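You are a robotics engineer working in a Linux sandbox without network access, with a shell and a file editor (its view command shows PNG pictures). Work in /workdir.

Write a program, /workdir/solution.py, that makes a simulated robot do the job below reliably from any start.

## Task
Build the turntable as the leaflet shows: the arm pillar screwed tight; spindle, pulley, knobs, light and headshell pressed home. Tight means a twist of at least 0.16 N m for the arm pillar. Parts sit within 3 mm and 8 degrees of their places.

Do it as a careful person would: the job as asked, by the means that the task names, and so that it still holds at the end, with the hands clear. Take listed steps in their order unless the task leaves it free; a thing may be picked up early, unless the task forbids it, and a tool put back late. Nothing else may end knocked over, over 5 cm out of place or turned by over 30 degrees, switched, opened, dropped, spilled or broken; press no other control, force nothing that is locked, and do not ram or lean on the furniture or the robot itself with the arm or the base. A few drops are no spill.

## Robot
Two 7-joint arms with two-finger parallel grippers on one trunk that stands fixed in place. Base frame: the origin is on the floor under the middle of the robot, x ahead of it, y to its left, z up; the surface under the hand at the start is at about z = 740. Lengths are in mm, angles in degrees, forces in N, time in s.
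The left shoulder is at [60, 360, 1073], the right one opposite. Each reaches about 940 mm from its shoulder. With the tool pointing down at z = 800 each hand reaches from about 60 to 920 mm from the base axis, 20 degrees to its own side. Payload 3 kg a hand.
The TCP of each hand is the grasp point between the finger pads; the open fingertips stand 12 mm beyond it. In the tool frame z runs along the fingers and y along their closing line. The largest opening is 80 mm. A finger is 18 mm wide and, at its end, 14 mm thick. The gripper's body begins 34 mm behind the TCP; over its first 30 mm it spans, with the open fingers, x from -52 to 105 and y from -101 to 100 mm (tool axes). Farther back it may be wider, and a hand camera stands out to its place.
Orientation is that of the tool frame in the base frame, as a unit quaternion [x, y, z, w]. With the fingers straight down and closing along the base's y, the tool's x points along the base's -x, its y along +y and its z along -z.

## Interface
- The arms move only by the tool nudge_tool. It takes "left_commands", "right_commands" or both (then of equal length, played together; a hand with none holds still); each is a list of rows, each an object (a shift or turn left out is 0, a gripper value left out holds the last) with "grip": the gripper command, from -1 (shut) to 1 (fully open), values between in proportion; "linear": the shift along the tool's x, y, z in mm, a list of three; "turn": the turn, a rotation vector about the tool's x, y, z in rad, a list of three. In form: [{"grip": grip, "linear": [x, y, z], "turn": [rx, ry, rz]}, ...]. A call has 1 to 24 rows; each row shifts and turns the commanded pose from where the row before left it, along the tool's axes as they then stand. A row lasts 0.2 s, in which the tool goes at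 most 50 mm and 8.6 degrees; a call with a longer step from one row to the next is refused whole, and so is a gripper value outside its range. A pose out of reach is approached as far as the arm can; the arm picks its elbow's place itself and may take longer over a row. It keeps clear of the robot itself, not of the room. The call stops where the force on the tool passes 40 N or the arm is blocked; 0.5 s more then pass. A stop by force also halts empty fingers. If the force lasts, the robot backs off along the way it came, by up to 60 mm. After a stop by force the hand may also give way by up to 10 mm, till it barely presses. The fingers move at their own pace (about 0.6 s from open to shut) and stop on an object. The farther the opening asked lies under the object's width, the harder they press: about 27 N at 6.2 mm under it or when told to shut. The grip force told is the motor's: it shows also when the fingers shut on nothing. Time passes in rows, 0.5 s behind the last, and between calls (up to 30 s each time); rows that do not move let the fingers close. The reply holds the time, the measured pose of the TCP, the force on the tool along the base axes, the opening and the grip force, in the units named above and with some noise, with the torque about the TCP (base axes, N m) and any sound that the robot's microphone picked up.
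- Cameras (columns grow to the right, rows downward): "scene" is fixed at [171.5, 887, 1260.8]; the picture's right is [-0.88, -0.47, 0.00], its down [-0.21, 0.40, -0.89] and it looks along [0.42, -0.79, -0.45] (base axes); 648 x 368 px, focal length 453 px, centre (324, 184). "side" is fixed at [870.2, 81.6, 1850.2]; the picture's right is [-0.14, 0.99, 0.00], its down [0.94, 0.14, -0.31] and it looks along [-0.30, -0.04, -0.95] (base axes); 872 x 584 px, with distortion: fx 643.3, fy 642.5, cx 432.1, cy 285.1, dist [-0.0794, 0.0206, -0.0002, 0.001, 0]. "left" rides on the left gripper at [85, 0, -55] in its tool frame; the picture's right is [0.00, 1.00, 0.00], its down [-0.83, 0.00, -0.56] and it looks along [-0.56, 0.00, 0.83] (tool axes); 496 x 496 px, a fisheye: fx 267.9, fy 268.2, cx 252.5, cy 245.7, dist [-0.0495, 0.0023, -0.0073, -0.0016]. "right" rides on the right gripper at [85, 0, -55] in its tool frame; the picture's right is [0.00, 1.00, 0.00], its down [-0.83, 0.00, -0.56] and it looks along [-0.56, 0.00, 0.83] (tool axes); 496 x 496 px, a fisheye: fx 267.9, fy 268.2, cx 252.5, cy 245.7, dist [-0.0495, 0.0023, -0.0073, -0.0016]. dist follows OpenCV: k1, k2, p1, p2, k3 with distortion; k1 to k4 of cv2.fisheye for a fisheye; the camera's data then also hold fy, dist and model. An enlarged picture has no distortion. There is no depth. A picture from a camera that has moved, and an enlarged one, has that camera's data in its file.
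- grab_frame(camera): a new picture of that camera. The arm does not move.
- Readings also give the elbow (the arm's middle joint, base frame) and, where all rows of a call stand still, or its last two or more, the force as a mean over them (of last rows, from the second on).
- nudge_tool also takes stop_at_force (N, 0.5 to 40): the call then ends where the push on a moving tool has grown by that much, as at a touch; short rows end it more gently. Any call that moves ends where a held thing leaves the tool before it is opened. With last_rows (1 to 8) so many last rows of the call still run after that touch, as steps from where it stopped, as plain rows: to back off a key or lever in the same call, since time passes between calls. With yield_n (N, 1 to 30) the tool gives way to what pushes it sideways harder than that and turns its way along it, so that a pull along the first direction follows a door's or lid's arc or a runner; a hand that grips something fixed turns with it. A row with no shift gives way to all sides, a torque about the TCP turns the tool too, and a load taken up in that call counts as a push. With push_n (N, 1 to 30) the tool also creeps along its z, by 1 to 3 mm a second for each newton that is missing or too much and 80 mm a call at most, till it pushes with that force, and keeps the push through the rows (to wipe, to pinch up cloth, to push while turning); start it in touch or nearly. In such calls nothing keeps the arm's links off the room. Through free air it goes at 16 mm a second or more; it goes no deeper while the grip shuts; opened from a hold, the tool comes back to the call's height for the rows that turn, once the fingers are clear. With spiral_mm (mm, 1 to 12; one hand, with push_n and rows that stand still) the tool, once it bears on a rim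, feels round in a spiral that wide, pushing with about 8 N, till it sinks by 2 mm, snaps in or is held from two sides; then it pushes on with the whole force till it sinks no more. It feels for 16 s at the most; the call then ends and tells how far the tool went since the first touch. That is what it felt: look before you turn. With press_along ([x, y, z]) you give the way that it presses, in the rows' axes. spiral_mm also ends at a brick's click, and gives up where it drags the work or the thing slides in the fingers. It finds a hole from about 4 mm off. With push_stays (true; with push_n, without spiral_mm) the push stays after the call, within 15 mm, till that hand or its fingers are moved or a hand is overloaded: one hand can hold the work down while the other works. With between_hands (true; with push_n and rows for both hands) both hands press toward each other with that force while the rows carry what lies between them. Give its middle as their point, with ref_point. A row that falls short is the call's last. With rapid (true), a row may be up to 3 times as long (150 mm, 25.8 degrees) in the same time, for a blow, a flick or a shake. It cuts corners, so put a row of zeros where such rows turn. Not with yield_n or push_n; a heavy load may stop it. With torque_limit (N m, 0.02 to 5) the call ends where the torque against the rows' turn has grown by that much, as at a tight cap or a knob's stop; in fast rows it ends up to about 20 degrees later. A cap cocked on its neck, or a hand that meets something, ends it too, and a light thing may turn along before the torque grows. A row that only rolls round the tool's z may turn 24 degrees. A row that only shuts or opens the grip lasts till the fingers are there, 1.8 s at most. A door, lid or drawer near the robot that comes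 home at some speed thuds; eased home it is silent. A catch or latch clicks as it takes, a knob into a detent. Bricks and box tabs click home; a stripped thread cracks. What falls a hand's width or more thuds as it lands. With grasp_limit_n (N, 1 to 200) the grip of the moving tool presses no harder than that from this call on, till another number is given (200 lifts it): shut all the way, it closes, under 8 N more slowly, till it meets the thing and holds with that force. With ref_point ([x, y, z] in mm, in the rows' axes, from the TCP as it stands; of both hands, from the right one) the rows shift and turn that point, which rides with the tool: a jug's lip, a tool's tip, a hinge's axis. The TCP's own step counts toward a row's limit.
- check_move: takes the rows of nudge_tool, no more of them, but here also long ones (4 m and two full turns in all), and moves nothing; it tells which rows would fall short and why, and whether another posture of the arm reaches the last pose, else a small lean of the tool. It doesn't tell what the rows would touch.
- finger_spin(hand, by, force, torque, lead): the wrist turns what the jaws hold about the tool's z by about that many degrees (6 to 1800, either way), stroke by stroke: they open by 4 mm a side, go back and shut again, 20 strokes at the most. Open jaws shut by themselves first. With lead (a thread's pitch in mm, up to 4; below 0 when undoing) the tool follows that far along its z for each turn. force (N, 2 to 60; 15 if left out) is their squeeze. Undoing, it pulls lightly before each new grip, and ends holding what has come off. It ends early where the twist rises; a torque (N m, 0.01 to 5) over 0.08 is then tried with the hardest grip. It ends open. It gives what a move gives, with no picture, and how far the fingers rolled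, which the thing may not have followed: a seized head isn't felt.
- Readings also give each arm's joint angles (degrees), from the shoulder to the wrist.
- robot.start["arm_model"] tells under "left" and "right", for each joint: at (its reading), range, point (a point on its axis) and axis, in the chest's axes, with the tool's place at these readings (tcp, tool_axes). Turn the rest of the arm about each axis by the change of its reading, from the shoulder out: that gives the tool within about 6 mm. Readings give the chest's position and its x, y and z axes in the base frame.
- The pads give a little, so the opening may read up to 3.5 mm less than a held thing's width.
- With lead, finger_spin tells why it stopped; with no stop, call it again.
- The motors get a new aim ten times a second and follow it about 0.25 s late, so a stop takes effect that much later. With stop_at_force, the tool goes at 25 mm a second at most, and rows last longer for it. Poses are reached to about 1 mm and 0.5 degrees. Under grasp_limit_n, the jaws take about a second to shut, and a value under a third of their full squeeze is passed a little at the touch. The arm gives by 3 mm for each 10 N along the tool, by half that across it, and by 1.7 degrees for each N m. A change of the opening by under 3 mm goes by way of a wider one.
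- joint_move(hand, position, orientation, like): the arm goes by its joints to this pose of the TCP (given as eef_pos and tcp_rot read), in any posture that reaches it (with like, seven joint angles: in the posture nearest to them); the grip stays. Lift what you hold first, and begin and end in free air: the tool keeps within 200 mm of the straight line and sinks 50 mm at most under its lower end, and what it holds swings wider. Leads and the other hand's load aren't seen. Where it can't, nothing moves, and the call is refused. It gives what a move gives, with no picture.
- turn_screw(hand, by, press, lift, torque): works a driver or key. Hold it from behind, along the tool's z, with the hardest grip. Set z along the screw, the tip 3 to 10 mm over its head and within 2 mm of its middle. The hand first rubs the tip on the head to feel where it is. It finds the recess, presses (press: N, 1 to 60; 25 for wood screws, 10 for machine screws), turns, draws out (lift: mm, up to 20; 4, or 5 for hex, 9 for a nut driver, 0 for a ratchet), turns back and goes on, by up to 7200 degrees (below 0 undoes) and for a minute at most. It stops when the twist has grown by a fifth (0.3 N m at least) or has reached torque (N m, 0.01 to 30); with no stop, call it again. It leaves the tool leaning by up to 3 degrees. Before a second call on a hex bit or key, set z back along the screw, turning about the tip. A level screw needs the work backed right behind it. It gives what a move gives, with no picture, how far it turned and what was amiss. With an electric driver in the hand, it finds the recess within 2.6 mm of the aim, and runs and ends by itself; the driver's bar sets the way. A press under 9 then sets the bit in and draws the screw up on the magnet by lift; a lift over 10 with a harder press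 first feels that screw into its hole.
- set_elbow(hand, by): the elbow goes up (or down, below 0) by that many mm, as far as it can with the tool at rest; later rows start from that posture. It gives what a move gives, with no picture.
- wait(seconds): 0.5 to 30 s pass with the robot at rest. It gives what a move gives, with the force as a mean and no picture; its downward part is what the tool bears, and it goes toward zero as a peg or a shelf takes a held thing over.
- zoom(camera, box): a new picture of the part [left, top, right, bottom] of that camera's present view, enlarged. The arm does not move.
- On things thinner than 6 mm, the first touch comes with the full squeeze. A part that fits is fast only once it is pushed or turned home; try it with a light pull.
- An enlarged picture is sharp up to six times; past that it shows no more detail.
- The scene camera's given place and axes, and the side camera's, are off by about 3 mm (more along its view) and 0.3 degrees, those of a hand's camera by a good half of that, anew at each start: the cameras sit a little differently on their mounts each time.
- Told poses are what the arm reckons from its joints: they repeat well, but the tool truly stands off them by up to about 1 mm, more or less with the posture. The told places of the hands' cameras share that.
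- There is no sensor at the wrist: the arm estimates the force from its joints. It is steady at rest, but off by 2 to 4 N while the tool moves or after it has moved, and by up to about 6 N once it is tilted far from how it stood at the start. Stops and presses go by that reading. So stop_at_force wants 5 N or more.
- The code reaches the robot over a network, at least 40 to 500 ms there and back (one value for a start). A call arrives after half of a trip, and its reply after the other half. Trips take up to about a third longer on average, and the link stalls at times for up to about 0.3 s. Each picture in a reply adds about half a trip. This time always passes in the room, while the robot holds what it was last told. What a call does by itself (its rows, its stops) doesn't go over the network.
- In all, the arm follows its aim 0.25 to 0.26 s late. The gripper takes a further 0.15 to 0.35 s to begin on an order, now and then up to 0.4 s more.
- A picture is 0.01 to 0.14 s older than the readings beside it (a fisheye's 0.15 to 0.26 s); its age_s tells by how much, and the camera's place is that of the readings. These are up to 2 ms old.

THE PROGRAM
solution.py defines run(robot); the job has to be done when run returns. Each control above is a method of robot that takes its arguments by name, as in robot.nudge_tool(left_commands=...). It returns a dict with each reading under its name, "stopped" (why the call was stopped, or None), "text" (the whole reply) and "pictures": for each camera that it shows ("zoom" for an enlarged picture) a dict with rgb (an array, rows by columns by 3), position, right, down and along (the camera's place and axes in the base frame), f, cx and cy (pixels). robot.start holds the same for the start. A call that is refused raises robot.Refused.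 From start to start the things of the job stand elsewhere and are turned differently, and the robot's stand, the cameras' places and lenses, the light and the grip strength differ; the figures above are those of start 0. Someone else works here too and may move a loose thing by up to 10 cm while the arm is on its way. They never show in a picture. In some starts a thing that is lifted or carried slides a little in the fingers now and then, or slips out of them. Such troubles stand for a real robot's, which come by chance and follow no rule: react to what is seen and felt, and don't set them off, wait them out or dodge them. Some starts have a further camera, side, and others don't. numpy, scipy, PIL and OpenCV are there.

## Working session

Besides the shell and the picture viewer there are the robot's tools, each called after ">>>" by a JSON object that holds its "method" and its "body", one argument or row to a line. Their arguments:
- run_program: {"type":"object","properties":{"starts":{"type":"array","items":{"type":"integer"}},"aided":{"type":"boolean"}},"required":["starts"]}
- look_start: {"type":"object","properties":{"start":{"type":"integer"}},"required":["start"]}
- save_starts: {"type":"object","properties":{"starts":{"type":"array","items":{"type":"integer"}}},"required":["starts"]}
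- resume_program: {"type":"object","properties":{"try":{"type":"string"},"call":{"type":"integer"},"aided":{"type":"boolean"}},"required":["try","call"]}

Start 0 reads:
time: 0.0
left_eef_pos: [514.8, 156.8, 1086.9]
left_tcp_rot: [0.0, 1.0, 0.0, 0.001]
left_ft_force: [0.0, 0.0, 0.0]
left_moment: [0.0, 0.0, 0.0]
left_grip_width: 79.9
left_gripper_force: 0.1
left_joint angles: [18.7, -9.1, 5.2, 126.6, 0.9, 62.4, 23.4]
left_elbow: [87.0, 343.0, 1398.1]
right_eef_pos: [486.2, -202.6, 1022.8]
right_tcp_rot: [-0.001, 1.0, 0.0, 0.0]
right_ft_force: [0.0, 0.0, 0.0]
right_moment: [0.0, 0.0, 0.0]
right_grip_width: 79.9
right_gripper_force: 0.1
right_joint angles: [12.8, -12.7, 7.3, 140.3, 2.1, 52.4, 18.6]
right_elbow: [68.1, -346.8, 1399.0]
chest position: [0.1, -0.0, 1073.0]
chest axes: [[1.0, 0.0004, 0.0], [-0.0004, 1.0, 0.0], [0.0, 0.0, 1.0]]
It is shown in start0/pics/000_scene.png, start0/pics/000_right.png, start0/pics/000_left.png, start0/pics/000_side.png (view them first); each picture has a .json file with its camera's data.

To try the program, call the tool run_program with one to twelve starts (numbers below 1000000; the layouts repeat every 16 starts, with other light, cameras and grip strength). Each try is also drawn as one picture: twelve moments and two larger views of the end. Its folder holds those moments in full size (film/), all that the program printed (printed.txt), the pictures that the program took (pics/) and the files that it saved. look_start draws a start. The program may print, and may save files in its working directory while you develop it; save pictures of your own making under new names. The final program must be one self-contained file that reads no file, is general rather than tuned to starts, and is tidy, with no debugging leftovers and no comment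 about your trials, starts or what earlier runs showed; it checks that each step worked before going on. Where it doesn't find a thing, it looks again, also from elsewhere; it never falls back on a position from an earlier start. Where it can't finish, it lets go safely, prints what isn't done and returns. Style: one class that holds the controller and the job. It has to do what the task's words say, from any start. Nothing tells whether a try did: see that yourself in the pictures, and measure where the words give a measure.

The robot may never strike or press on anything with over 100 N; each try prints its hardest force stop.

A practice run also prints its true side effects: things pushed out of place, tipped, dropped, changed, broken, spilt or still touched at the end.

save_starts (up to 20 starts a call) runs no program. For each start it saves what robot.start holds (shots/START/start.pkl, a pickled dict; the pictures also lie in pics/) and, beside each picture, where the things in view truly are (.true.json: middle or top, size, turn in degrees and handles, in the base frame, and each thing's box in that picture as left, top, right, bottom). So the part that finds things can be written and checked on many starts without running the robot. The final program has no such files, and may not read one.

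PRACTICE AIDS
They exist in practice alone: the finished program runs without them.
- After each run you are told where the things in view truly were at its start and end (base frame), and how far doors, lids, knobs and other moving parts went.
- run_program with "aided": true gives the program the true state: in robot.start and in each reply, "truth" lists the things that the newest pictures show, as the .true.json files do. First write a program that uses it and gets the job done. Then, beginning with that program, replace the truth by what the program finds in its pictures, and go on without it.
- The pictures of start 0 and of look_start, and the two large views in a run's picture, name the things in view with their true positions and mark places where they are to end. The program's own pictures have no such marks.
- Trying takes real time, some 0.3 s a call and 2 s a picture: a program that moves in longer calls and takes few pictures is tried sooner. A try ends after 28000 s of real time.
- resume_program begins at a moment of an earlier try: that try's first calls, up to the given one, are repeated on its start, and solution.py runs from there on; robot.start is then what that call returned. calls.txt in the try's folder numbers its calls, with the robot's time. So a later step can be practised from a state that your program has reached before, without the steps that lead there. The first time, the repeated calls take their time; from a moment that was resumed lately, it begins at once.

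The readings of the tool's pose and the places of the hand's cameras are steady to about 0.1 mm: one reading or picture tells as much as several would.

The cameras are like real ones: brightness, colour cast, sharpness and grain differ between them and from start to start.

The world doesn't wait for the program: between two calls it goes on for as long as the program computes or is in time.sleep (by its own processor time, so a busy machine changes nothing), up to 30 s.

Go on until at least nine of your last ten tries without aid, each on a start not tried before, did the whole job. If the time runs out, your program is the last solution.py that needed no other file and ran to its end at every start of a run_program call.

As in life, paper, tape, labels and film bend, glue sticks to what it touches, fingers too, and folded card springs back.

```bash
cd /workdir; ls -laR . | head -50; cat start0/pics/*.json; nproc; free -g; python3 -c "import cv2, scipy, numpy; print(cv2.__version__, scipy.__version__, numpy.__version__)"
```

```text
.:
total 16
drwxr-xr-x  4 agent agent 4096 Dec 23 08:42 .
drwxr-xr-x 22 root  root  4096 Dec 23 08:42 ..
drwxr-xr-x  2 agent agent 4096 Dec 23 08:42 pics
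drwxr-xr-x  3 agent agent 4096 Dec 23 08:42 start0

./pics:
total 8
drwxr-xr-x 2 agent agent 4096 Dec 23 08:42 .
drwxr-xr-x 4 agent agent 4096 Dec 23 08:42 ..

./start0:
total 12
drwxr-xr-x 3 agent agent 4096 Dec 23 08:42 .
drwxr-xr-x 4 agent agent 4096 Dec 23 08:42 ..
drwxr-xr-x 2 agent agent 4096 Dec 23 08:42 pics

./start0/pics:
total 1672
drwxr-xr-x 2 agent agent   4096 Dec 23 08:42 .
drwxr-xr-x 3 agent agent   4096 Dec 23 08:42 ..
-rw-r--r-- 1 agent agent    273 Jan  1  1970 000_left.json
-rw-r--r-- 1 agent agent 340013 Jan  1  1970 000_left.png
-rw-r--r-- 1 agent agent    273 Jan  1  1970 000_right.json
-rw-r--r-- 1 agent agent 324015 Jan  1  1970 000_right.png
-rw-r--r-- 1 agent agent    194 Jan  1  1970 000_scene.json
-rw-r--r-- 1 agent agent 307304 Jan  1  1970 000_scene.png
-rw-r--r-- 1 agent agent    271 Jan  1  1970 000_side.json
-rw-r--r-- 1 agent agent 701054 Jan  1  1970 000_side.png
{"position": [429.7, 156.8, 1142.2], "right": [-0.0012, 1.0, -0.0016], "down": [0.8263, 0.0018, 0.5632], "along": [0.5632, -0.0007, -0.8263], "f": 267.9, "cx": 252.5, "cy": 245.7, "fy": 268.2, "dist": [-0.0495, 0.0023, -0.0073, -0.0016], "model": "fisheye", "age_s": 0.168}{"position": [401.6, -203.0, 1077.7], "right": [-0.0016, 1.0, -0.0009], "down": [0.8273, 0.0018, 0.5618], "along": [0.5618, 0.0001, -0.8273], "f": 267.9, "cx": 252.5, "cy": 245.7, "fy": 268.2, "dist": [-0.0495, 0.0023, -0.0073, -0.0016], "model": "fisheye", "age_s": 0.197}{"position": [171.5, 887.0, 1260.8], "right": [-0.8841, -0.4673, 0.0], "down": [-0.2103, 0.3978, -0.893], "along": [0.4173, -0.7895, -0.45], "f": 453.1, "cx": 324.0, "cy": 184.0, "age_s": 0.027}{"position": [870.2, 81.6, 1850.2], "right": [-0.1443, 0.9895, 0.0], "down": [0.9421, 0.1374, -0.306], "along": [-0.3028, -0.0442, -0.952], "f": 643.3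, "cx": 432.1, "cy": 285.1, "fy": 642.5, "dist": [-0.0794, 0.0206, -0.0002, 0.001, 0], "model": "radial", "age_s": 0.052}2
               total        used        free      shared  buff/cache   available
Mem:               3           0           3           0           0           3
Swap:              0           0           0
4.12.0 1.16.1 2.3.5
```

View /workdir/start0/pics/000_scene.png

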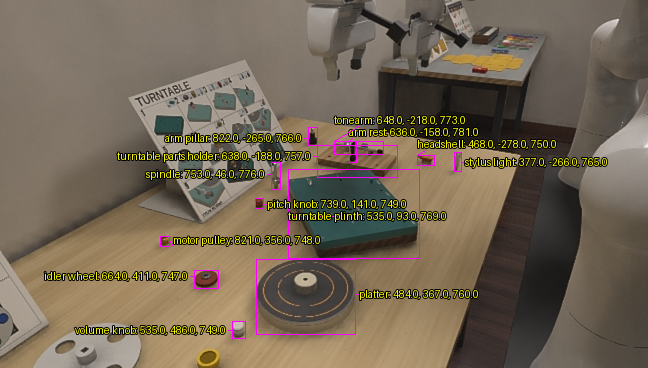

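View /workdir/start0/pics/000_side.png

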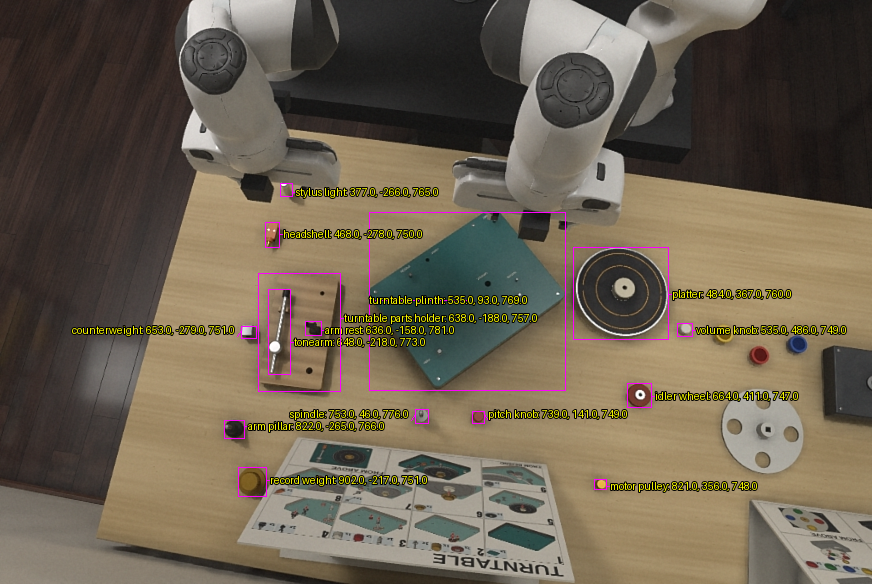

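View /workdir/start0/pics/000_left.png

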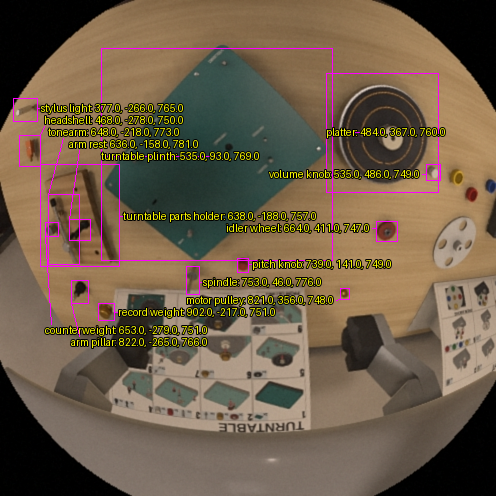

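View /workdir/start0/pics/000_right.png

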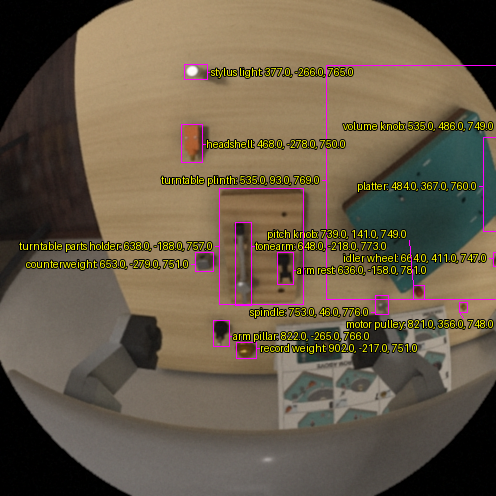

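>>> {"method": "save_starts", "body": {
  "starts": [0,1,2,3,4,5,6,7,8,9,10,11,12,13,14,15]
}}

```text
shots/0: start.pkl, pics/000_scene.true.json, pics/000_right.true.json, pics/000_left.true.json, pics/000_side.true.json
shots/1: start.pkl, pics/000_scene.true.json, pics/000_right.true.json, pics/000_left.true.json, pics/000_side.true.json
shots/2: start.pkl, pics/000_scene.true.json, pics/000_right.true.json, pics/000_left.true.json, pics/000_side.true.json
shots/3: start.pkl, pics/000_scene.true.json, pics/000_right.true.json, pics/000_left.true.json, pics/000_side.true.json
shots/4: start.pkl, pics/000_scene.true.json, pics/000_right.true.json, pics/000_left.true.json, pics/000_side.true.json
shots/5: start.pkl, pics/000_scene.true.json, pics/000_right.true.json, pics/000_left.true.json, pics/000_side.true.json
shots/6: start.pkl, pics/000_scene.true.json, pics/000_right.true.json, pics/000_left.true.json, pics/000_side.true.json
shots/7: start.pkl, pics/000_scene.true.json, pics/000_right.true.json, pics/000_left.true.json, pics/000_side.true.json
shots/8: start.pkl, pics/000_scene.true.json, pics/000_right.true.json, pics/000_left.true.json, pics/000_side.true.json
shots/9: start.pkl, pics/000_scene.true.json, pics/000_right.true.json, pics/000_left.true.json, pics/000_side.true.json
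shots/10: start.pkl, pics/000_scene.true.json, pics/000_right.true.json, pics/000_left.true.json, pics/000_side.true.json
shots/11: start.pkl, pics/000_scene.true.json, pics/000_right.true.json, pics/000_left.true.json, pics/000_side.true.json
shots/12: start.pkl, pics/000_scene.true.json, pics/000_right.true.json, pics/000_left.true.json, pics/000_side.true.json
shots/13: start.pkl, pics/000_scene.true.json, pics/000_right.true.json, pics/000_left.true.json, pics/000_side.true.json
shots/14: start.pkl, pics/000_scene.true.json, pics/000_right.true.json, pics/000_left.true.json, pics/000_side.true.json
shots/15: start.pkl, pics/000_scene.true.json, pics/000_right.true.json, pics/000_left.true.json, pics/000_side.true.json
```

```bash
cd /workdir; cat > solution.py <<'E'
import pickle
def run(robot):
    print(robot.start.keys())
    print(robot.start['text'])
    print(robot.start.get('truth'))
    print(robot.start['arm_model'])
    print([m for m in dir(robot) if not m.startswith('__')])
    r=robot.zoom(camera='side', box=[230,430,580,584])
    print(r['text'])
    r=robot.zoom(camera='scene', box=[120,55,300,225])
    print(r['text'], {k:v for k,v in r['pictures']['zoom'].items() if k!='rgb'}, r['pictures']['zoom']['rgb'].shape)
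E
```

```text
(no output)
```

>>> {"method": "run_program", "body": {
  "starts": [0],
  "aided": true
}}

```text
start 0: the program ran to its end; ended at 1 s after 2 calls; force stops 0; side effects: none; picture: runs/002_start0/film.png
truly, at the start (base frame, mm): turntable plinth middle [535.0, 93.0, 769.0], turned -46.0 degrees; idler wheel middle [664.0, 411.0, 747.0], turned 103.0 degrees; platter middle [484.0, 367.0, 760.0], turned 1.0 degrees; record weight middle [902.0, -217.0, 751.0], turned -22.0 degrees; arm rest middle [636.0, -158.0, 781.0], turned -88.0 degrees; tonearm middle [648.0, -218.0, 773.0], turned -88.0 degrees; counterweight middle [653.0, -279.0, 751.0], turned -81.0 degrees; spindle middle [753.0, 46.0, 776.0], turned -27.0 degrees; motor pulley middle [821.0, 356.0, 748.0], turned 66.0 degrees; arm pillar middle [822.0, -265.0, 766.0], turned -86.0 degrees; headshell middle [468.0, -278.0, 750.0], turned -92.0 degrees; stylus light middle [377.0, -266.0, 765.0], turned 149.0 degrees; volume knob middle [535.0, 486.0, 749.0], turned 21.0 degrees; pitch knob middle [739.0, 141.0, 749.0], turned -165.0 degrees; turntable parts holder middle [638.0, -188.0, 757.0], turned -88.0 degrees
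truly, at the end (base frame, mm): turntable plinth middle [535.0, 93.0, 769.0], turned -46.0 degrees; idler wheel middle [664.0, 411.0, 747.0], turned 103.0 degrees; platter middle [484.0, 367.0, 760.0], turned 1.0 degrees; record weight middle [902.0, -217.0, 751.0], turned -22.0 degrees; arm rest middle [636.0, -158.0, 781.0], turned -88.0 degrees; tonearm middle [648.0, -218.0, 773.0], turned -88.0 degrees; counterweight middle [653.0, -279.0, 751.0], turned -81.0 degrees; spindle middle [753.0, 46.0, 776.0], turned -27.0 degrees; motor pulley middle [821.0, 356.0, 748.0], turned 66.0 degrees; arm pillar middle [822.0, -265.0, 766.0], turned -86.0 degrees; headshell middle [468.0, -278.0, 750.0], turned -92.0 degrees; stylus light middle [377.0, -266.0, 765.0], turned 149.0 degrees; volume knob middle [535.0, 486.0, 749.0], turned 21.0 degrees; pitch knob middle [739.0, 141.0, 749.0], turned -165.0 degrees; turntable parts holder middle [638.0, -188.0, 757.0], turned -88.0 degrees
 -278.0, 750.0], 'size': [18.0, 21.0, 47.0], 'yaw': -92.0, 'tilt': 90, 'foot_top_z': [740.0, 761.0]}, {'name': 'stylus light', 'centre': [377.0, -266.0, 765.0], 'size': [14.0, 14.0, 51.0], 'yaw': 149.0, 'tilt': 0, 'foot_top_z': [740.0, 791.0]}, {'name': 'volume knob', 'centre': [535.0, 486.0, 749.0], 'size': [19.0, 19.0, 18.0], 'yaw': 21.0, 'tilt': 0, 'foot_top_z': [740.0, 758.0]}, {'name': 'pitch knob', 'centre': [739.0, 141.0, 749.0], 'size': [19.0, 19.0, 18.0], 'yaw': -165.0, 'tilt': 0, 'foot_top_z': [740.0, 758.0]}, {'name': 'turntable parts holder', 'centre': [638.0, -188.0, 757.0], 'size': [110.0, 200.0, 35.0], 'yaw': -88.0, 'tilt': 0, 'foot_top_z': [740.0, 775.0]}]
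{'left': {'at': [18.65, -9.12, 5.21, 126.61, 0.93, 62.4, 23.39], 'range': [[-164.0, 164.0], [-99.0, 99.0], [-164.0, 164.0], [6.0, 174.0], [-164.0, 164.0], [-33.0, 179.0], [-209.0, 119.0]], 'point': [[60.0, 360.0, 0.0], [60.0, 360.0, 0.0], [12.5, 376.0, 312.0], [87.0, 343.0, 325.0], [434.1, 191.5, 220.7], [434.1, 191.5, 220.7], [515.0, 156.6, 113.8]], 'axis': [[0.0, 0.0, -1.0], [0.3198, 0.9475, 0.0], [0.1502, -0.0507, -0.9874], [0.4035, 0.9149, 0.0144], [-0.814, 0.3518, 0.4622], [0.3967, 0.9179, 0.0001], [-0.0012, 0.0004, 1.0]], 'slides': [False, False, False, False, False, False, False], 'tcp': [515.1, 156.5, 13.8], 'tool_axes': [[-1.0, -0.0003, -0.0012], [-0.0003, 1.0, -0.0004], [0.0012, -0.0004, -1.0]]}, 'right': {'at': [12.8, -12.68, 7.3, 140.25, 2.05, 52.37, 18.64], 'range': [[-164.0, 164.0], [-99.0, 99.0], [-164.0, 164.0], [6.0, 174.0], [-164.0, 164.0], [-33.0, 179.0], [-209.0, 119.0]], 'point': [[60.0, -360.0, 0.0], [60.0, -360.0, 0.0], [-7.7, -375.4, 308.3], [67.9, -347.5, 326.3], [402.6, -231.1, 157.0], [402.6, -231.1, 157.0], [485.9, -202.9, 49.9]], 'axis': [[0.0, 0.0, 1.0], [-0.2216, 0.9751, 0.0], [-0.2141, -0.0487, 0.9756], [-0.3407, 0.9397, -0.0279], [0.75, 0.2538, -0.6109], [-0.3202, 0.9473, 0.0005], [-0.0005, 0.0003, -1.0]], 'slides': [False, False, False, False, False, False, False], 'tcp': [485.9, -202.9, -50.1], 'tool_axes': [[-1.0, -0.0006, 0.0005], [-0.0006, 1.0, 0.0003], [-0.0005, 0.0003, -1.0]]}}
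['Refused', '_answer', '_n', 'start']
2.43 times; it has an f, cx and cy of its own
2.16 times; it has an f, cx and cy of its own {'position': array([ 171.5,  887. , 1260.8]), 'right': array([-0.8841, -0.4673,  0.    ]), 'down': array([-0.2103,  0.3978, -0.893 ]), 'along': array([ 0.4173, -0.7895, -0.45  ]), 'f': 980.9, 'cx': 570.8, 'cy': 279.2, 'age_s': 0.025} (368, 648, 3)
```

```bash
cd /workdir; ls -R runs | head -40; cat runs/002_start0/printed.txt | head -30; cat shots/0/pics/000_side.true.json; cat runs/002_start0/calls.txt
```

```text
runs:
002_start0

runs/002_start0:
calls.txt
film
film.png
pics
printed.txt
solution.py

runs/002_start0/film:
00_0s.png
01_0s.png
02_0s.png
03_0s.png
04_0s.png
05_0s.png
06_1s.png
07_1s.png
08_1s.png
09_1s.png
10_1s.png
11_1s.png

runs/002_start0/pics:
000_left.json
000_left.png
000_right.json
000_right.png
000_scene.json
000_scene.png
000_side.json
000_side.png
001_zoom.json
001_zoom.png
002_zoom.json
002_zoom.png
dict_keys(['stopped', 'text', 'time', 'left_eef_pos', 'left_tcp_rot', 'left_ft_force', 'left_moment', 'left_grip_width', 'left_gripper_force', 'left_joint angles', 'left_elbow', 'right_eef_pos', 'right_tcp_rot', 'right_ft_force', 'right_moment', 'right_grip_width', 'right_gripper_force', 'right_joint angles', 'right_elbow', 'chest position', 'chest axes', 'truth', 'pictures', 'arm_model'])
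time: 0.0
left_eef_pos: [514.8, 156.8, 1086.9]
left_tcp_rot: [0.0, 1.0, 0.0, 0.001]
left_ft_force: [0.0, 0.0, 0.0]
left_moment: [0.0, 0.0, 0.0]
left_grip_width: 79.9
left_gripper_force: 0.1
left_joint angles: [18.7, -9.1, 5.2, 126.6, 0.9, 62.4, 23.4]
left_elbow: [87.0, 343.0, 1398.1]
right_eef_pos: [486.2, -202.6, 1022.8]
right_tcp_rot: [-0.001, 1.0, 0.0, 0.0]
right_ft_force: [0.0, 0.0, 0.0]
right_moment: [0.0, 0.0, 0.0]
right_grip_width: 79.9
right_gripper_force: 0.1
right_joint angles: [12.8, -12.7, 7.3, 140.3, 2.1, 52.4, 18.6]
right_elbow: [68.1, -346.8, 1399.0]
chest position: [0.1, -0.0, 1073.0]
chest axes: [[1.0, 0.0004, 0.0], [-0.0004, 1.0, 0.0], [0.0, 0.0, 1.0]]
[{'name': 'turntable plinth', 'centre': [535.0, 93.0, 769.0], 'size': [280.0, 210.0, 58.0], 'yaw': -46.0, 'tilt': 0, 'foot_top_z': [740.0, 798.0]}, {'name': 'idler wheel', 'centre': [664.0, 411.0, 747.0], 'size': [39.0, 39.0, 15.0], 'yaw': 103.0, 'tilt': 0, 'foot_top_z': [740.0, 755.0]}, {'name': 'platter', 'centre': [484.0, 367.0, 760.0], 'size': [165.0, 165.0, 40.0], 'yaw': 1.0, 'tilt': 0, 'foot_top_z': [740.0, 780.0], 'handles': [[484.0, 367.0, 772.0]]}, {'name': 'record weight', 'centre': [902.0, -217.0, 751.0], 'size': [44.0, 44.0, 22.0], 'yaw': -22.0, 'tilt': 0, 'foot_top_z': [740.0, 762.0]}, {'name': 'arm rest', 'centre': [636.0, -158.0, 781.0], 'size': [18.0, 14.0, 66.0], 'yaw': -88.0, 'tilt': 0, 'foot_top_z': [748.0, 814.0]}, {'name': 'tonearm', 'centre': [648.0, -218.0, 773.0], 'size': [24.0, 26.0, 149.0], 'yaw': -88.0, 'tilt': 90, 'foot_top_z': [760.0, 786.0]}, {'name': 'counterweight', 'centre': [653.0, -279.0, 751.0], 'size': [22.0, 22.0, 18.0], 'yaw': -81.0, 'tilt': 90, 'foot_top_z': [740.0, 762.0]}, {'name': 'spindle', 'centre': [753.0, 46.0, 776.0], 'size': [22.0, 22.0, 72.0], 'yaw': -27.0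, 'tilt': 0, 'foot_top_z': [740.0, 812.0]}, {'name': 'motor pulley', 'centre': [821.0, 356.0, 748.0], 'size': [16.0, 16.0, 15.0], 'yaw': 66.0, 'tilt': 0, 'foot_top_z': [740.0, 755.0]}, {'name': 'arm pillar', 'centre': [822.0, -265.0, 766.0], 'size': [30.0, 30.0, 52.0], 'yaw': -86.0, 'tilt': 0, 'foot_top_z': [740.0, 792.0]}, {'name': 'headshell', 'centre': [468.0, -278.0, 750.0], 'size': [18.0, 21.0, 47.0], 'yaw': -92.0, 'tilt': 90, 'foot_top_z': [740.0, 761.0]}, {'name': 'stylus light', 'centre': [377.0, -266.0, 765.0], 'size': [14.0, 14.0, 51.0], 'yaw': 149.0, 'tilt': 0, 'foot_top_z': [740.0, 791.0]}, {'name': 'volume knob', 'centre': [535.0, 486.0, 749.0], 'size': [19.0, 19.0, 18.0], 'yaw': 21.0, 'tilt': 0, 'foot_top_z': [740.0, 758.0]}, {'name': 'pitch knob', 'centre': [739.0, 141.0, 749.0], 'size': [19.0, 19.0, 18.0], 'yaw': -165.0, 'tilt': 0, 'foot_top_z': [740.0, 758.0]}, {'name': 'turntable parts holder', 'centre': [638.0, -188.0, 757.0], 'size': [110.0, 200.0, 35.0], 'yaw': -88.0, 'tilt': 0, 'foot_top_z': [740.0, 775.0]}]
{'left': {'at': [18.65, -9.12, 5.21, 126.61, 0.93, 62.4, 23.39], 'range': [[-164.0, 164.0], [-99.0, 99.0], [-164.0, 164.0], [6.0, 174.0], [-164.0, 164.0], [-33.0, 179.0], [-209.0, 119.0]], 'point': [[60.0, 360.0, 0.0], [60.0, 360.0, 0.0], [12.5, 376.0, 312.0], [87.0, 343.0, 325.0], [434.1, 191.5, 220.7], [434.1, 191.5, 220.7], [515.0, 156.6, 113.8]], 'axis': [[0.0, 0.0, -1.0], [0.3198, 0.9475, 0.0], [0.1502, -0.0507, -0.9874], [0.4035, 0.9149, 0.0144], [-0.814, 0.3518, 0.4622], [0.3967, 0.9179, 0.0001], [-0.0012, 0.0004, 1.0]], 'slides': [False, False, False, False, False, False, False], 'tcp': [515.1, 156.5, 13.8], 'tool_axes': [[-1.0, -0.0003, -0.0012], [-0.0003, 1.0, -0.0004], [0.0012, -0.0004, -1.0]]}, 'right': {'at': [12.8, -12.68, 7.3, 140.25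, 2.05, 52.37, 18.64], 'range': [[-164.0, 164.0], [-99.0, 99.0], [-164.0, 164.0], [6.0, 174.0], [-164.0, 164.0], [-33.0, 179.0], [-209.0, 119.0]], 'point': [[60.0, -360.0, 0.0], [60.0, -360.0, 0.0], [-7.7, -375.4, 308.3], [67.9, -347.5, 326.3], [402.6, -231.1, 157.0], [402.6, -231.1, 157.0], [485.9, -202.9, 49.9]], 'axis': [[0.0, 0.0, 1.0], [-0.2216, 0.9751, 0.0], [-0.2141, -0.0487, 0.9756], [-0.3407, 0.9397, -0.0279], [0.75, 0.2538, -0.6109], [-0.3202, 0.9473, 0.0005], [-0.0005, 0.0003, -1.0]], 'slides': [False, False, False, False, False, False, False], 'tcp': [485.9, -202.9, -50.1], 'tool_axes': [[-1.0, -0.0006, 0.0005], [-0.0006, 1.0, 0.0003], [-0.0005, 0.0003, -1.0]]}}
['Refused', '_answer', '_n', 'start']
2.43 times; it has an f, cx and cy of its own
2.16 times; it has an f, cx and cy of its own {'position': array([ 171.5,  887. , 1260.8]), 'right': array([-0.8841, -0.4673,  0.    ]), 'down': array([-0.2103,  0.3978, -0.893 ]), 'along': array([ 0.4173, -0.7895, -0.45  ]), 'f': 980.9, 'cx': 570.8, 'cy': 279.2, 'age_s': 0.025} (368, 648, 3)
{"time_s": 0.0, "things": [{"name": "turntable plinth", "centre": [535.0, 93.0, 769.0], "size": [280.0, 210.0, 58.0], "yaw": -46.0, "tilt": 0, "foot_top_z": [740.0, 798.0], "box": [369, 212, 565, 390]}, {"name": "idler wheel", "centre": [664.0, 411.0, 747.0], "size": [39.0, 39.0, 15.0], "yaw": 103.0, "tilt": 0, "foot_top_z": [740.0, 755.0], "box": [627, 383, 651, 407]}, {"name": "platter", "centre": [484.0, 367.0, 760.0], "size": [165.0, 165.0, 40.0], "yaw": 1.0, "tilt": 0, "foot_top_z": [740.0, 780.0], "handles": [[484.0, 367.0, 772.0]], "box": [573, 247, 668, 339]}, {"name": "record weight", "centre": [902.0, -217.0, 751.0], "size": [44.0, 44.0, 22.0], "yaw": -22.0, "tilt": 0, "foot_top_z": [740.0, 762.0], "box": [238, 467, 266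, 496]}, {"name": "arm rest", "centre": [636.0, -158.0, 781.0], "size": [18.0, 14.0, 66.0], "yaw": -88.0, "tilt": 0, "foot_top_z": [748.0, 814.0], "box": [305, 321, 321, 335]}, {"name": "tonearm", "centre": [648.0, -218.0, 773.0], "size": [24.0, 26.0, 149.0], "yaw": -88.0, "tilt": 90, "foot_top_z": [760.0, 786.0], "box": [268, 289, 290, 374]}, {"name": "counterweight", "centre": [653.0, -279.0, 751.0], "size": [22.0, 22.0, 18.0], "yaw": -81.0, "tilt": 90, "foot_top_z": [740.0, 762.0], "box": [241, 326, 256, 338]}, {"name": "spindle", "centre": [753.0, 46.0, 776.0], "size": [22.0, 22.0, 72.0], "yaw": -27.0, "tilt": 0, "foot_top_z": [740.0, 812.0], "box": [415, 409, 428, 423]}, {"name": "motor pulley", "centre": [821.0, 356.0, 748.0], "size": [16.0, 16.0, 15.0], "yaw": 66.0, "tilt": 0, "foot_top_z": [740.0, 755.0], "box": [594, 479, 606, 489]}, {"name": "arm pillar", "centre": [822.0, -265.0, 766.0], "size": [30.0, 30.0, 52.0], "yaw": -86.0, "tilt": 0, "foot_top_z": [740.0, 792.0], "box": [224, 420, 244, 438]}, {"name": "headshell", "centre": [468.0, -278.0, 750.0], "size": [18.0, 21.0, 47.0], "yaw": -92.0, "tilt": 90, "foot_top_z": [740.0, 761.0], "box": [265, 222, 279, 247]}, {"name": "stylus light", "centre": [377.0, -266.0, 765.0], "size": [14.0, 14.0, 51.0], "yaw": 149.0, "tilt": 0, "foot_top_z": [740.0, 791.0], "box": [280, 183, 292, 196]}, {"name": "volume knob", "centre": [535.0, 486.0, 749.0], "size": [19.0, 19.0, 18.0], "yaw": 21.0, "tilt": 0, "foot_top_z": [740.0, 758.0], "box": [677, 323, 692, 336]}, {"name": "pitch knob", "centre": [739.0, 141.0, 749.0], "size": [19.0, 19.0, 18.0], "yaw": -165.0, "tilt": 0, "foot_top_z": [740.0, 758.0], "box": [472, 411, 484, 423]}, {"name": "turntable parts holder", "centre": [638.0, -188.0, 757.0], "size": [110.0, 200.0, 35.0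], "yaw": -88.0, "tilt": 0, "foot_top_z": [740.0, 775.0], "box": [258, 273, 340, 391]}]}1 0.2 s zoom
2 0.6 s zoom
```

View /workdir/runs/002_start0/film.png

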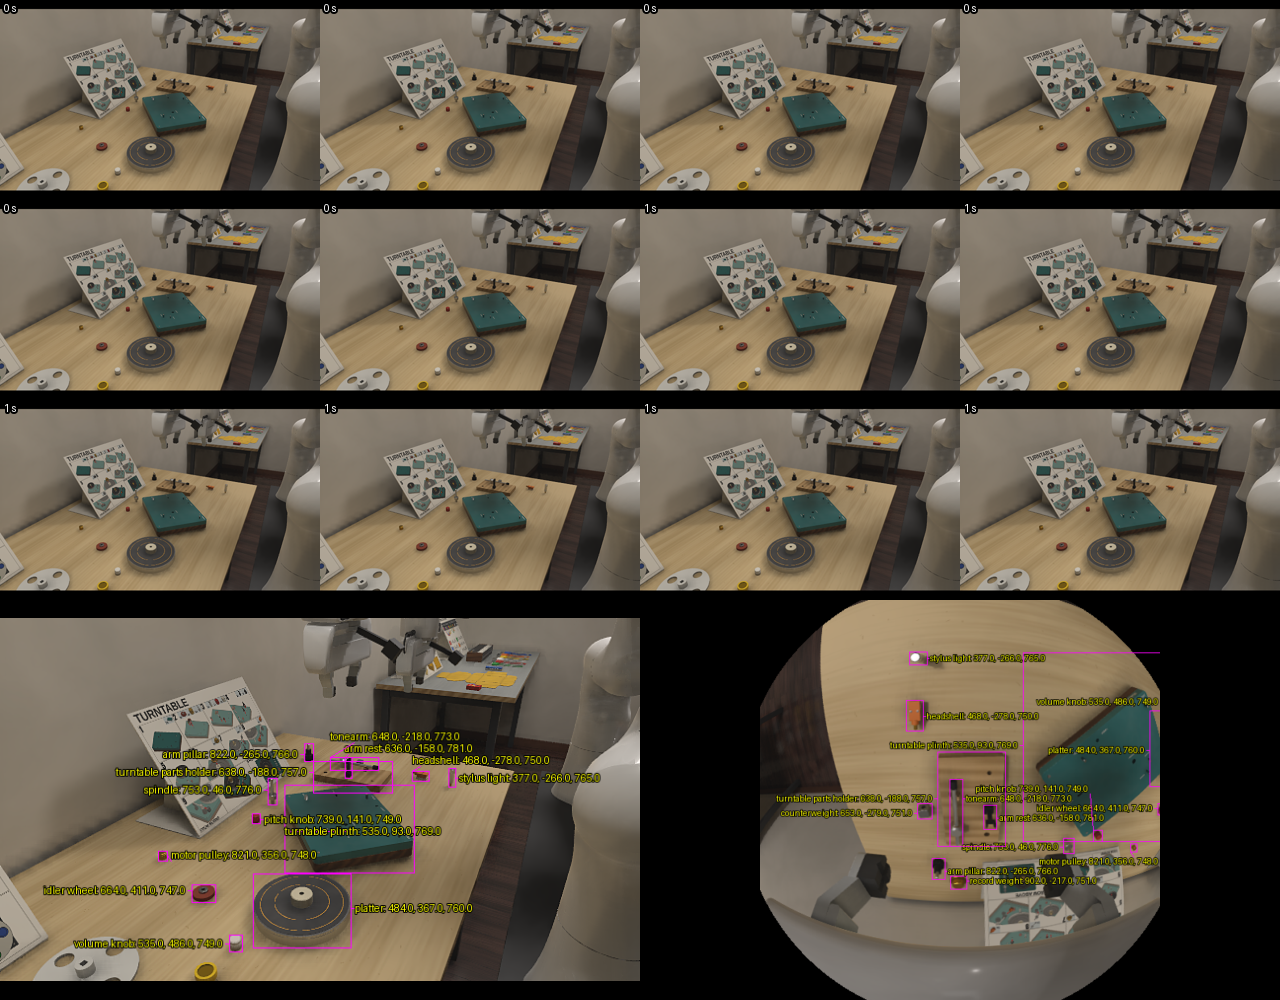

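```bash
cd /workdir; cat > /tmp/ov.py <<'E'
import pickle, json, numpy as np, cv2
ims=[]
for s in range(16):
    d=pickle.load(open(f'shots/{s}/start.pkl','rb'))
    print(s, list(d['pictures'].keys()), d['left_eef_pos'], d['right_eef_pos'], d['chest position'], {k:(v['rgb'].shape[:2],v['f'],np.round(v['position'])) for k,v in d['pictures'].items() if k in('scene','side')})
    if 'side' in d['pictures']:
        ims.append(cv2.resize(d['pictures']['side']['rgb'],(654,438)))
    else: ims.append(cv2.resize(d['pictures']['scene']['rgb'],(654,438)))
for k in range(0,16,8):
    im=np.vstack([np.hstack(ims[k+i:k+i+2]) for i in range(0,8,2)])
    cv2.imwrite(f'pics/ov{k}.png',im[...,::-1])
E
python3 /tmp/ov.py
cat > solution.py <<'E'
def run(robot):
    for b in ([400,490,575,584],[300,490,450,584],[230,480,380,574],[420,440,570,540],[330,435,480,535],[260,430,410,530]):
        r=robot.zoom(camera='side', box=b)
E
```

```text
0 ['scene', 'right', 'left', 'side'] [514.8, 156.8, 1086.9] [486.2, -202.6, 1022.8] [0.1, -0.0, 1073.0] {'scene': ((368, 648), 453.1, array([ 172.,  887., 1261.])), 'side': ((584, 872), 643.3, array([ 870.,   82., 1850.]))}
1 ['scene', 'right', 'left', 'side'] [656.7, 209.1, 1012.3] [540.9, -359.9, 1055.6] [-0.0, -0.1, 1072.9] {'scene': ((368, 648), 505.5, array([ 224.,  873., 1091.])), 'side': ((584, 872), 695.0, array([ 926., -122., 1827.]))}
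2 ['scene', 'right', 'left', 'side'] [525.5, 223.7, 996.9] [588.3, -243.0, 1052.3] [0.0, 0.0, 1073.0] {'scene': ((368, 648), 505.5, array([ 321.,  999., 1202.])), 'side': ((584, 872), 734.6, array([ 184.,  445., 2169.]))}
3 ['scene', 'right', 'left', 'side'] [651.3, 184.3, 1102.9] [624.2, -303.4, 1038.4] [0.2, 0.1, 1073.0] {'scene': ((368, 648), 505.5, array([ 342.,  980., 1169.])), 'side': ((584, 872), 596.8, array([ 860.,  -87., 1859.]))}
4 ['scene', 'right', 'left', 'side'] [581.4, 337.4, 1061.7] [486.0, -190.4, 1006.5] [-0.1, -0.1, 1073.0] {'scene': ((368, 648), 491.2, array([   5.,  804., 1184.])), 'side': ((584, 872), 735.6, array([ 284.,  234., 2167.]))}
5 ['scene', 'right', 'left', 'side'] [583.0, 306.6, 1058.8] [492.0, -183.9, 1104.5] [-0.0, 0.2, 1072.8] {'scene': ((368, 648), 505.5, array([  19.,  959., 1224.])), 'side': ((584, 872), 476.8, array([ 810.,  382., 1853.]))}
6 ['scene', 'right', 'left', 'side'] [548.7, 179.1, 1010.0] [530.8, -202.8, 1024.2] [-0.1, -0.2, 1073.0] {'scene': ((368, 648), 505.5, array([ 353.,  979., 1072.])), 'side': ((584, 872), 564.0, array([ 293.,  288., 1823.]))}
7 ['scene', 'right', 'left', 'side'] [536.7, 150.6, 1062.7] [543.7, -301.6, 1100.6] [-0.0, -0.1, 1072.9] {'scene': ((368, 648), 476.3, array([  77.,  716., 1111.])), 'side': ((584, 872), 699.1, array([ 884., -172., 1782.]))}
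8 ['scene', 'right', 'left', 'side'] [535.5, 195.2, 1033.5] [505.5, -216.1, 1096.0] [-0.2, -0.1, 1073.0] {'scene': ((368, 648), 505.5, array([ 147., 1199., 1362.])), 'side': ((584, 872), 612.9, array([ 836.,  -79., 1768.]))}
9 ['scene', 'right', 'left', 'side'] [545.0, 185.1, 1054.1] [573.0, -330.2, 1019.8] [-0.0, -0.0, 1072.8] {'scene': ((368, 648), 457.5, array([ 162., -639., 1279.])), 'side': ((584, 872), 638.6, array([ 657.,   -0., 1886.]))}
10 ['scene', 'right', 'left', 'side'] [652.3, 214.4, 1070.8] [642.5, -272.9, 1074.8] [0.1, -0.0, 1073.0] {'scene': ((368, 648), 505.5, array([  29., 1155., 1388.])), 'side': ((584, 872), 735.6, array([ 636.,  -75., 2166.]))}
11 ['scene', 'right', 'left', 'side'] [664.8, 203.0, 1035.2] [543.7, -207.8, 1089.3] [-0.1, -0.0, 1072.9] {'scene': ((368, 648), 505.5, array([ 201., -843., 1090.])), 'side': ((584, 872), 697.2, array([ 758.,  127., 2228.]))}
12 ['scene', 'right', 'left', 'side'] [576.8, 195.4, 1079.7] [522.4, -239.6, 1097.7] [0.0, 0.1, 1073.1] {'scene': ((368, 648), 487.1, array([ 291.,  929., 1140.])), 'side': ((584, 872), 686.0, array([ 913.,  107., 1859.]))}
13 ['scene', 'right', 'left', 'side'] [583.8, 203.5, 1084.9] [503.1, -278.8, 1093.0] [0.0, -0.1, 1072.9] {'scene': ((368, 648), 505.5, array([ 142.,  895., 1078.])), 'side': ((584, 872), 655.4, array([ 915.,    8., 1835.]))}
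14 ['scene', 'right', 'left', 'side'] [523.0, 243.3, 1013.0] [533.6, -235.0, 1076.1] [-0.0, -0.1, 1072.9] {'scene': ((368, 648), 478.2, array([ 333., 1065., 1261.])), 'side': ((584, 872), 662.7, array([ 349.,  -14., 1887.]))}
15 ['scene', 'right', 'left', 'side'] [408.2, 43.1, 1092.0] [546.0, -384.8, 1092.6] [0.0, -0.1, 1073.0] {'scene': ((368, 648), 505.5, array([  97., 1190., 1279.])), 'side': ((584, 872), 609.0, array([ 367.,  -23., 1868.]))}
```

>>> {"method": "run_program", "body": {
  "starts": [0]
}}

```text
start 0: the program ran to its end; ended at 3 s after 6 calls; force stops 0; side effects: none; picture: runs/003_start0/film.png
truly, at the start (base frame, mm): turntable plinth middle [535.0, 93.0, 769.0], turned -46.0 degrees; idler wheel middle [664.0, 411.0, 747.0], turned 103.0 degrees; platter middle [484.0, 367.0, 760.0], turned 1.0 degrees; record weight middle [902.0, -217.0, 751.0], turned -22.0 degrees; arm rest middle [636.0, -158.0, 781.0], turned -88.0 degrees; tonearm middle [648.0, -218.0, 773.0], turned -88.0 degrees; counterweight middle [653.0, -279.0, 751.0], turned -81.0 degrees; spindle middle [753.0, 46.0, 776.0], turned -27.0 degrees; motor pulley middle [821.0, 356.0, 748.0], turned 66.0 degrees; arm pillar middle [822.0, -265.0, 766.0], turned -86.0 degrees; headshell middle [468.0, -278.0, 750.0], turned -92.0 degrees; stylus light middle [377.0, -266.0, 765.0], turned 149.0 degrees; volume knob middle [535.0, 486.0, 749.0], turned 21.0 degrees; pitch knob middle [739.0, 141.0, 749.0], turned -165.0 degrees; turntable parts holder middle [638.0, -188.0, 757.0], turned -88.0 degrees
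truly, at the end (base frame, mm): turntable plinth middle [535.0, 93.0, 769.0], turned -46.0 degrees; idler wheel middle [664.0, 411.0, 747.0], turned 103.0 degrees; platter middle [484.0, 367.0, 760.0], turned 1.0 degrees; record weight middle [902.0, -217.0, 751.0], turned -22.0 degrees; arm rest middle [636.0, -158.0, 781.0], turned -88.0 degrees; tonearm middle [648.0, -218.0, 773.0], turned -88.0 degrees; counterweight middle [653.0, -279.0, 751.0], turned -81.0 degrees; spindle middle [753.0, 46.0, 776.0], turned -27.0 degrees; motor pulley middle [821.0, 356.0, 748.0], turned 66.0 degrees; arm pillar middle [822.0, -265.0, 766.0], turned -86.0 degrees; headshell middle [468.0, -278.0, 750.0], turned -92.0 degrees; stylus light middle [377.0, -266.0, 765.0], turned 149.0 degrees; volume knob middle [535.0, 486.0, 749.0], turned 21.0 degrees; pitch knob middle [739.0, 141.0, 749.0], turned -165.0 degrees; turntable parts holder middle [638.0, -188.0, 757.0], turned -88.0 degrees
```

```bash
cd /workdir; python3 -c "
import cv2,numpy as np
ims=[cv2.imread(f'runs/003_start0/pics/00{i}_zoom.png') for i in range(1,7)]
print([i.shape for i in ims])
ims=[cv2.resize(cv2.rotate(i,cv2.ROTATE_180),(872,584)) for i in ims]
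cv2.imwrite('pics/leaf.png',np.vstack([np.hstack([ims[0],ims[2]]),np.hstack([ims[3],ims[5]])]))
"
```

```text
[(583, 872, 3), (583, 872, 3), (583, 872, 3), (583, 872, 3), (583, 872, 3), (583, 872, 3)]
```

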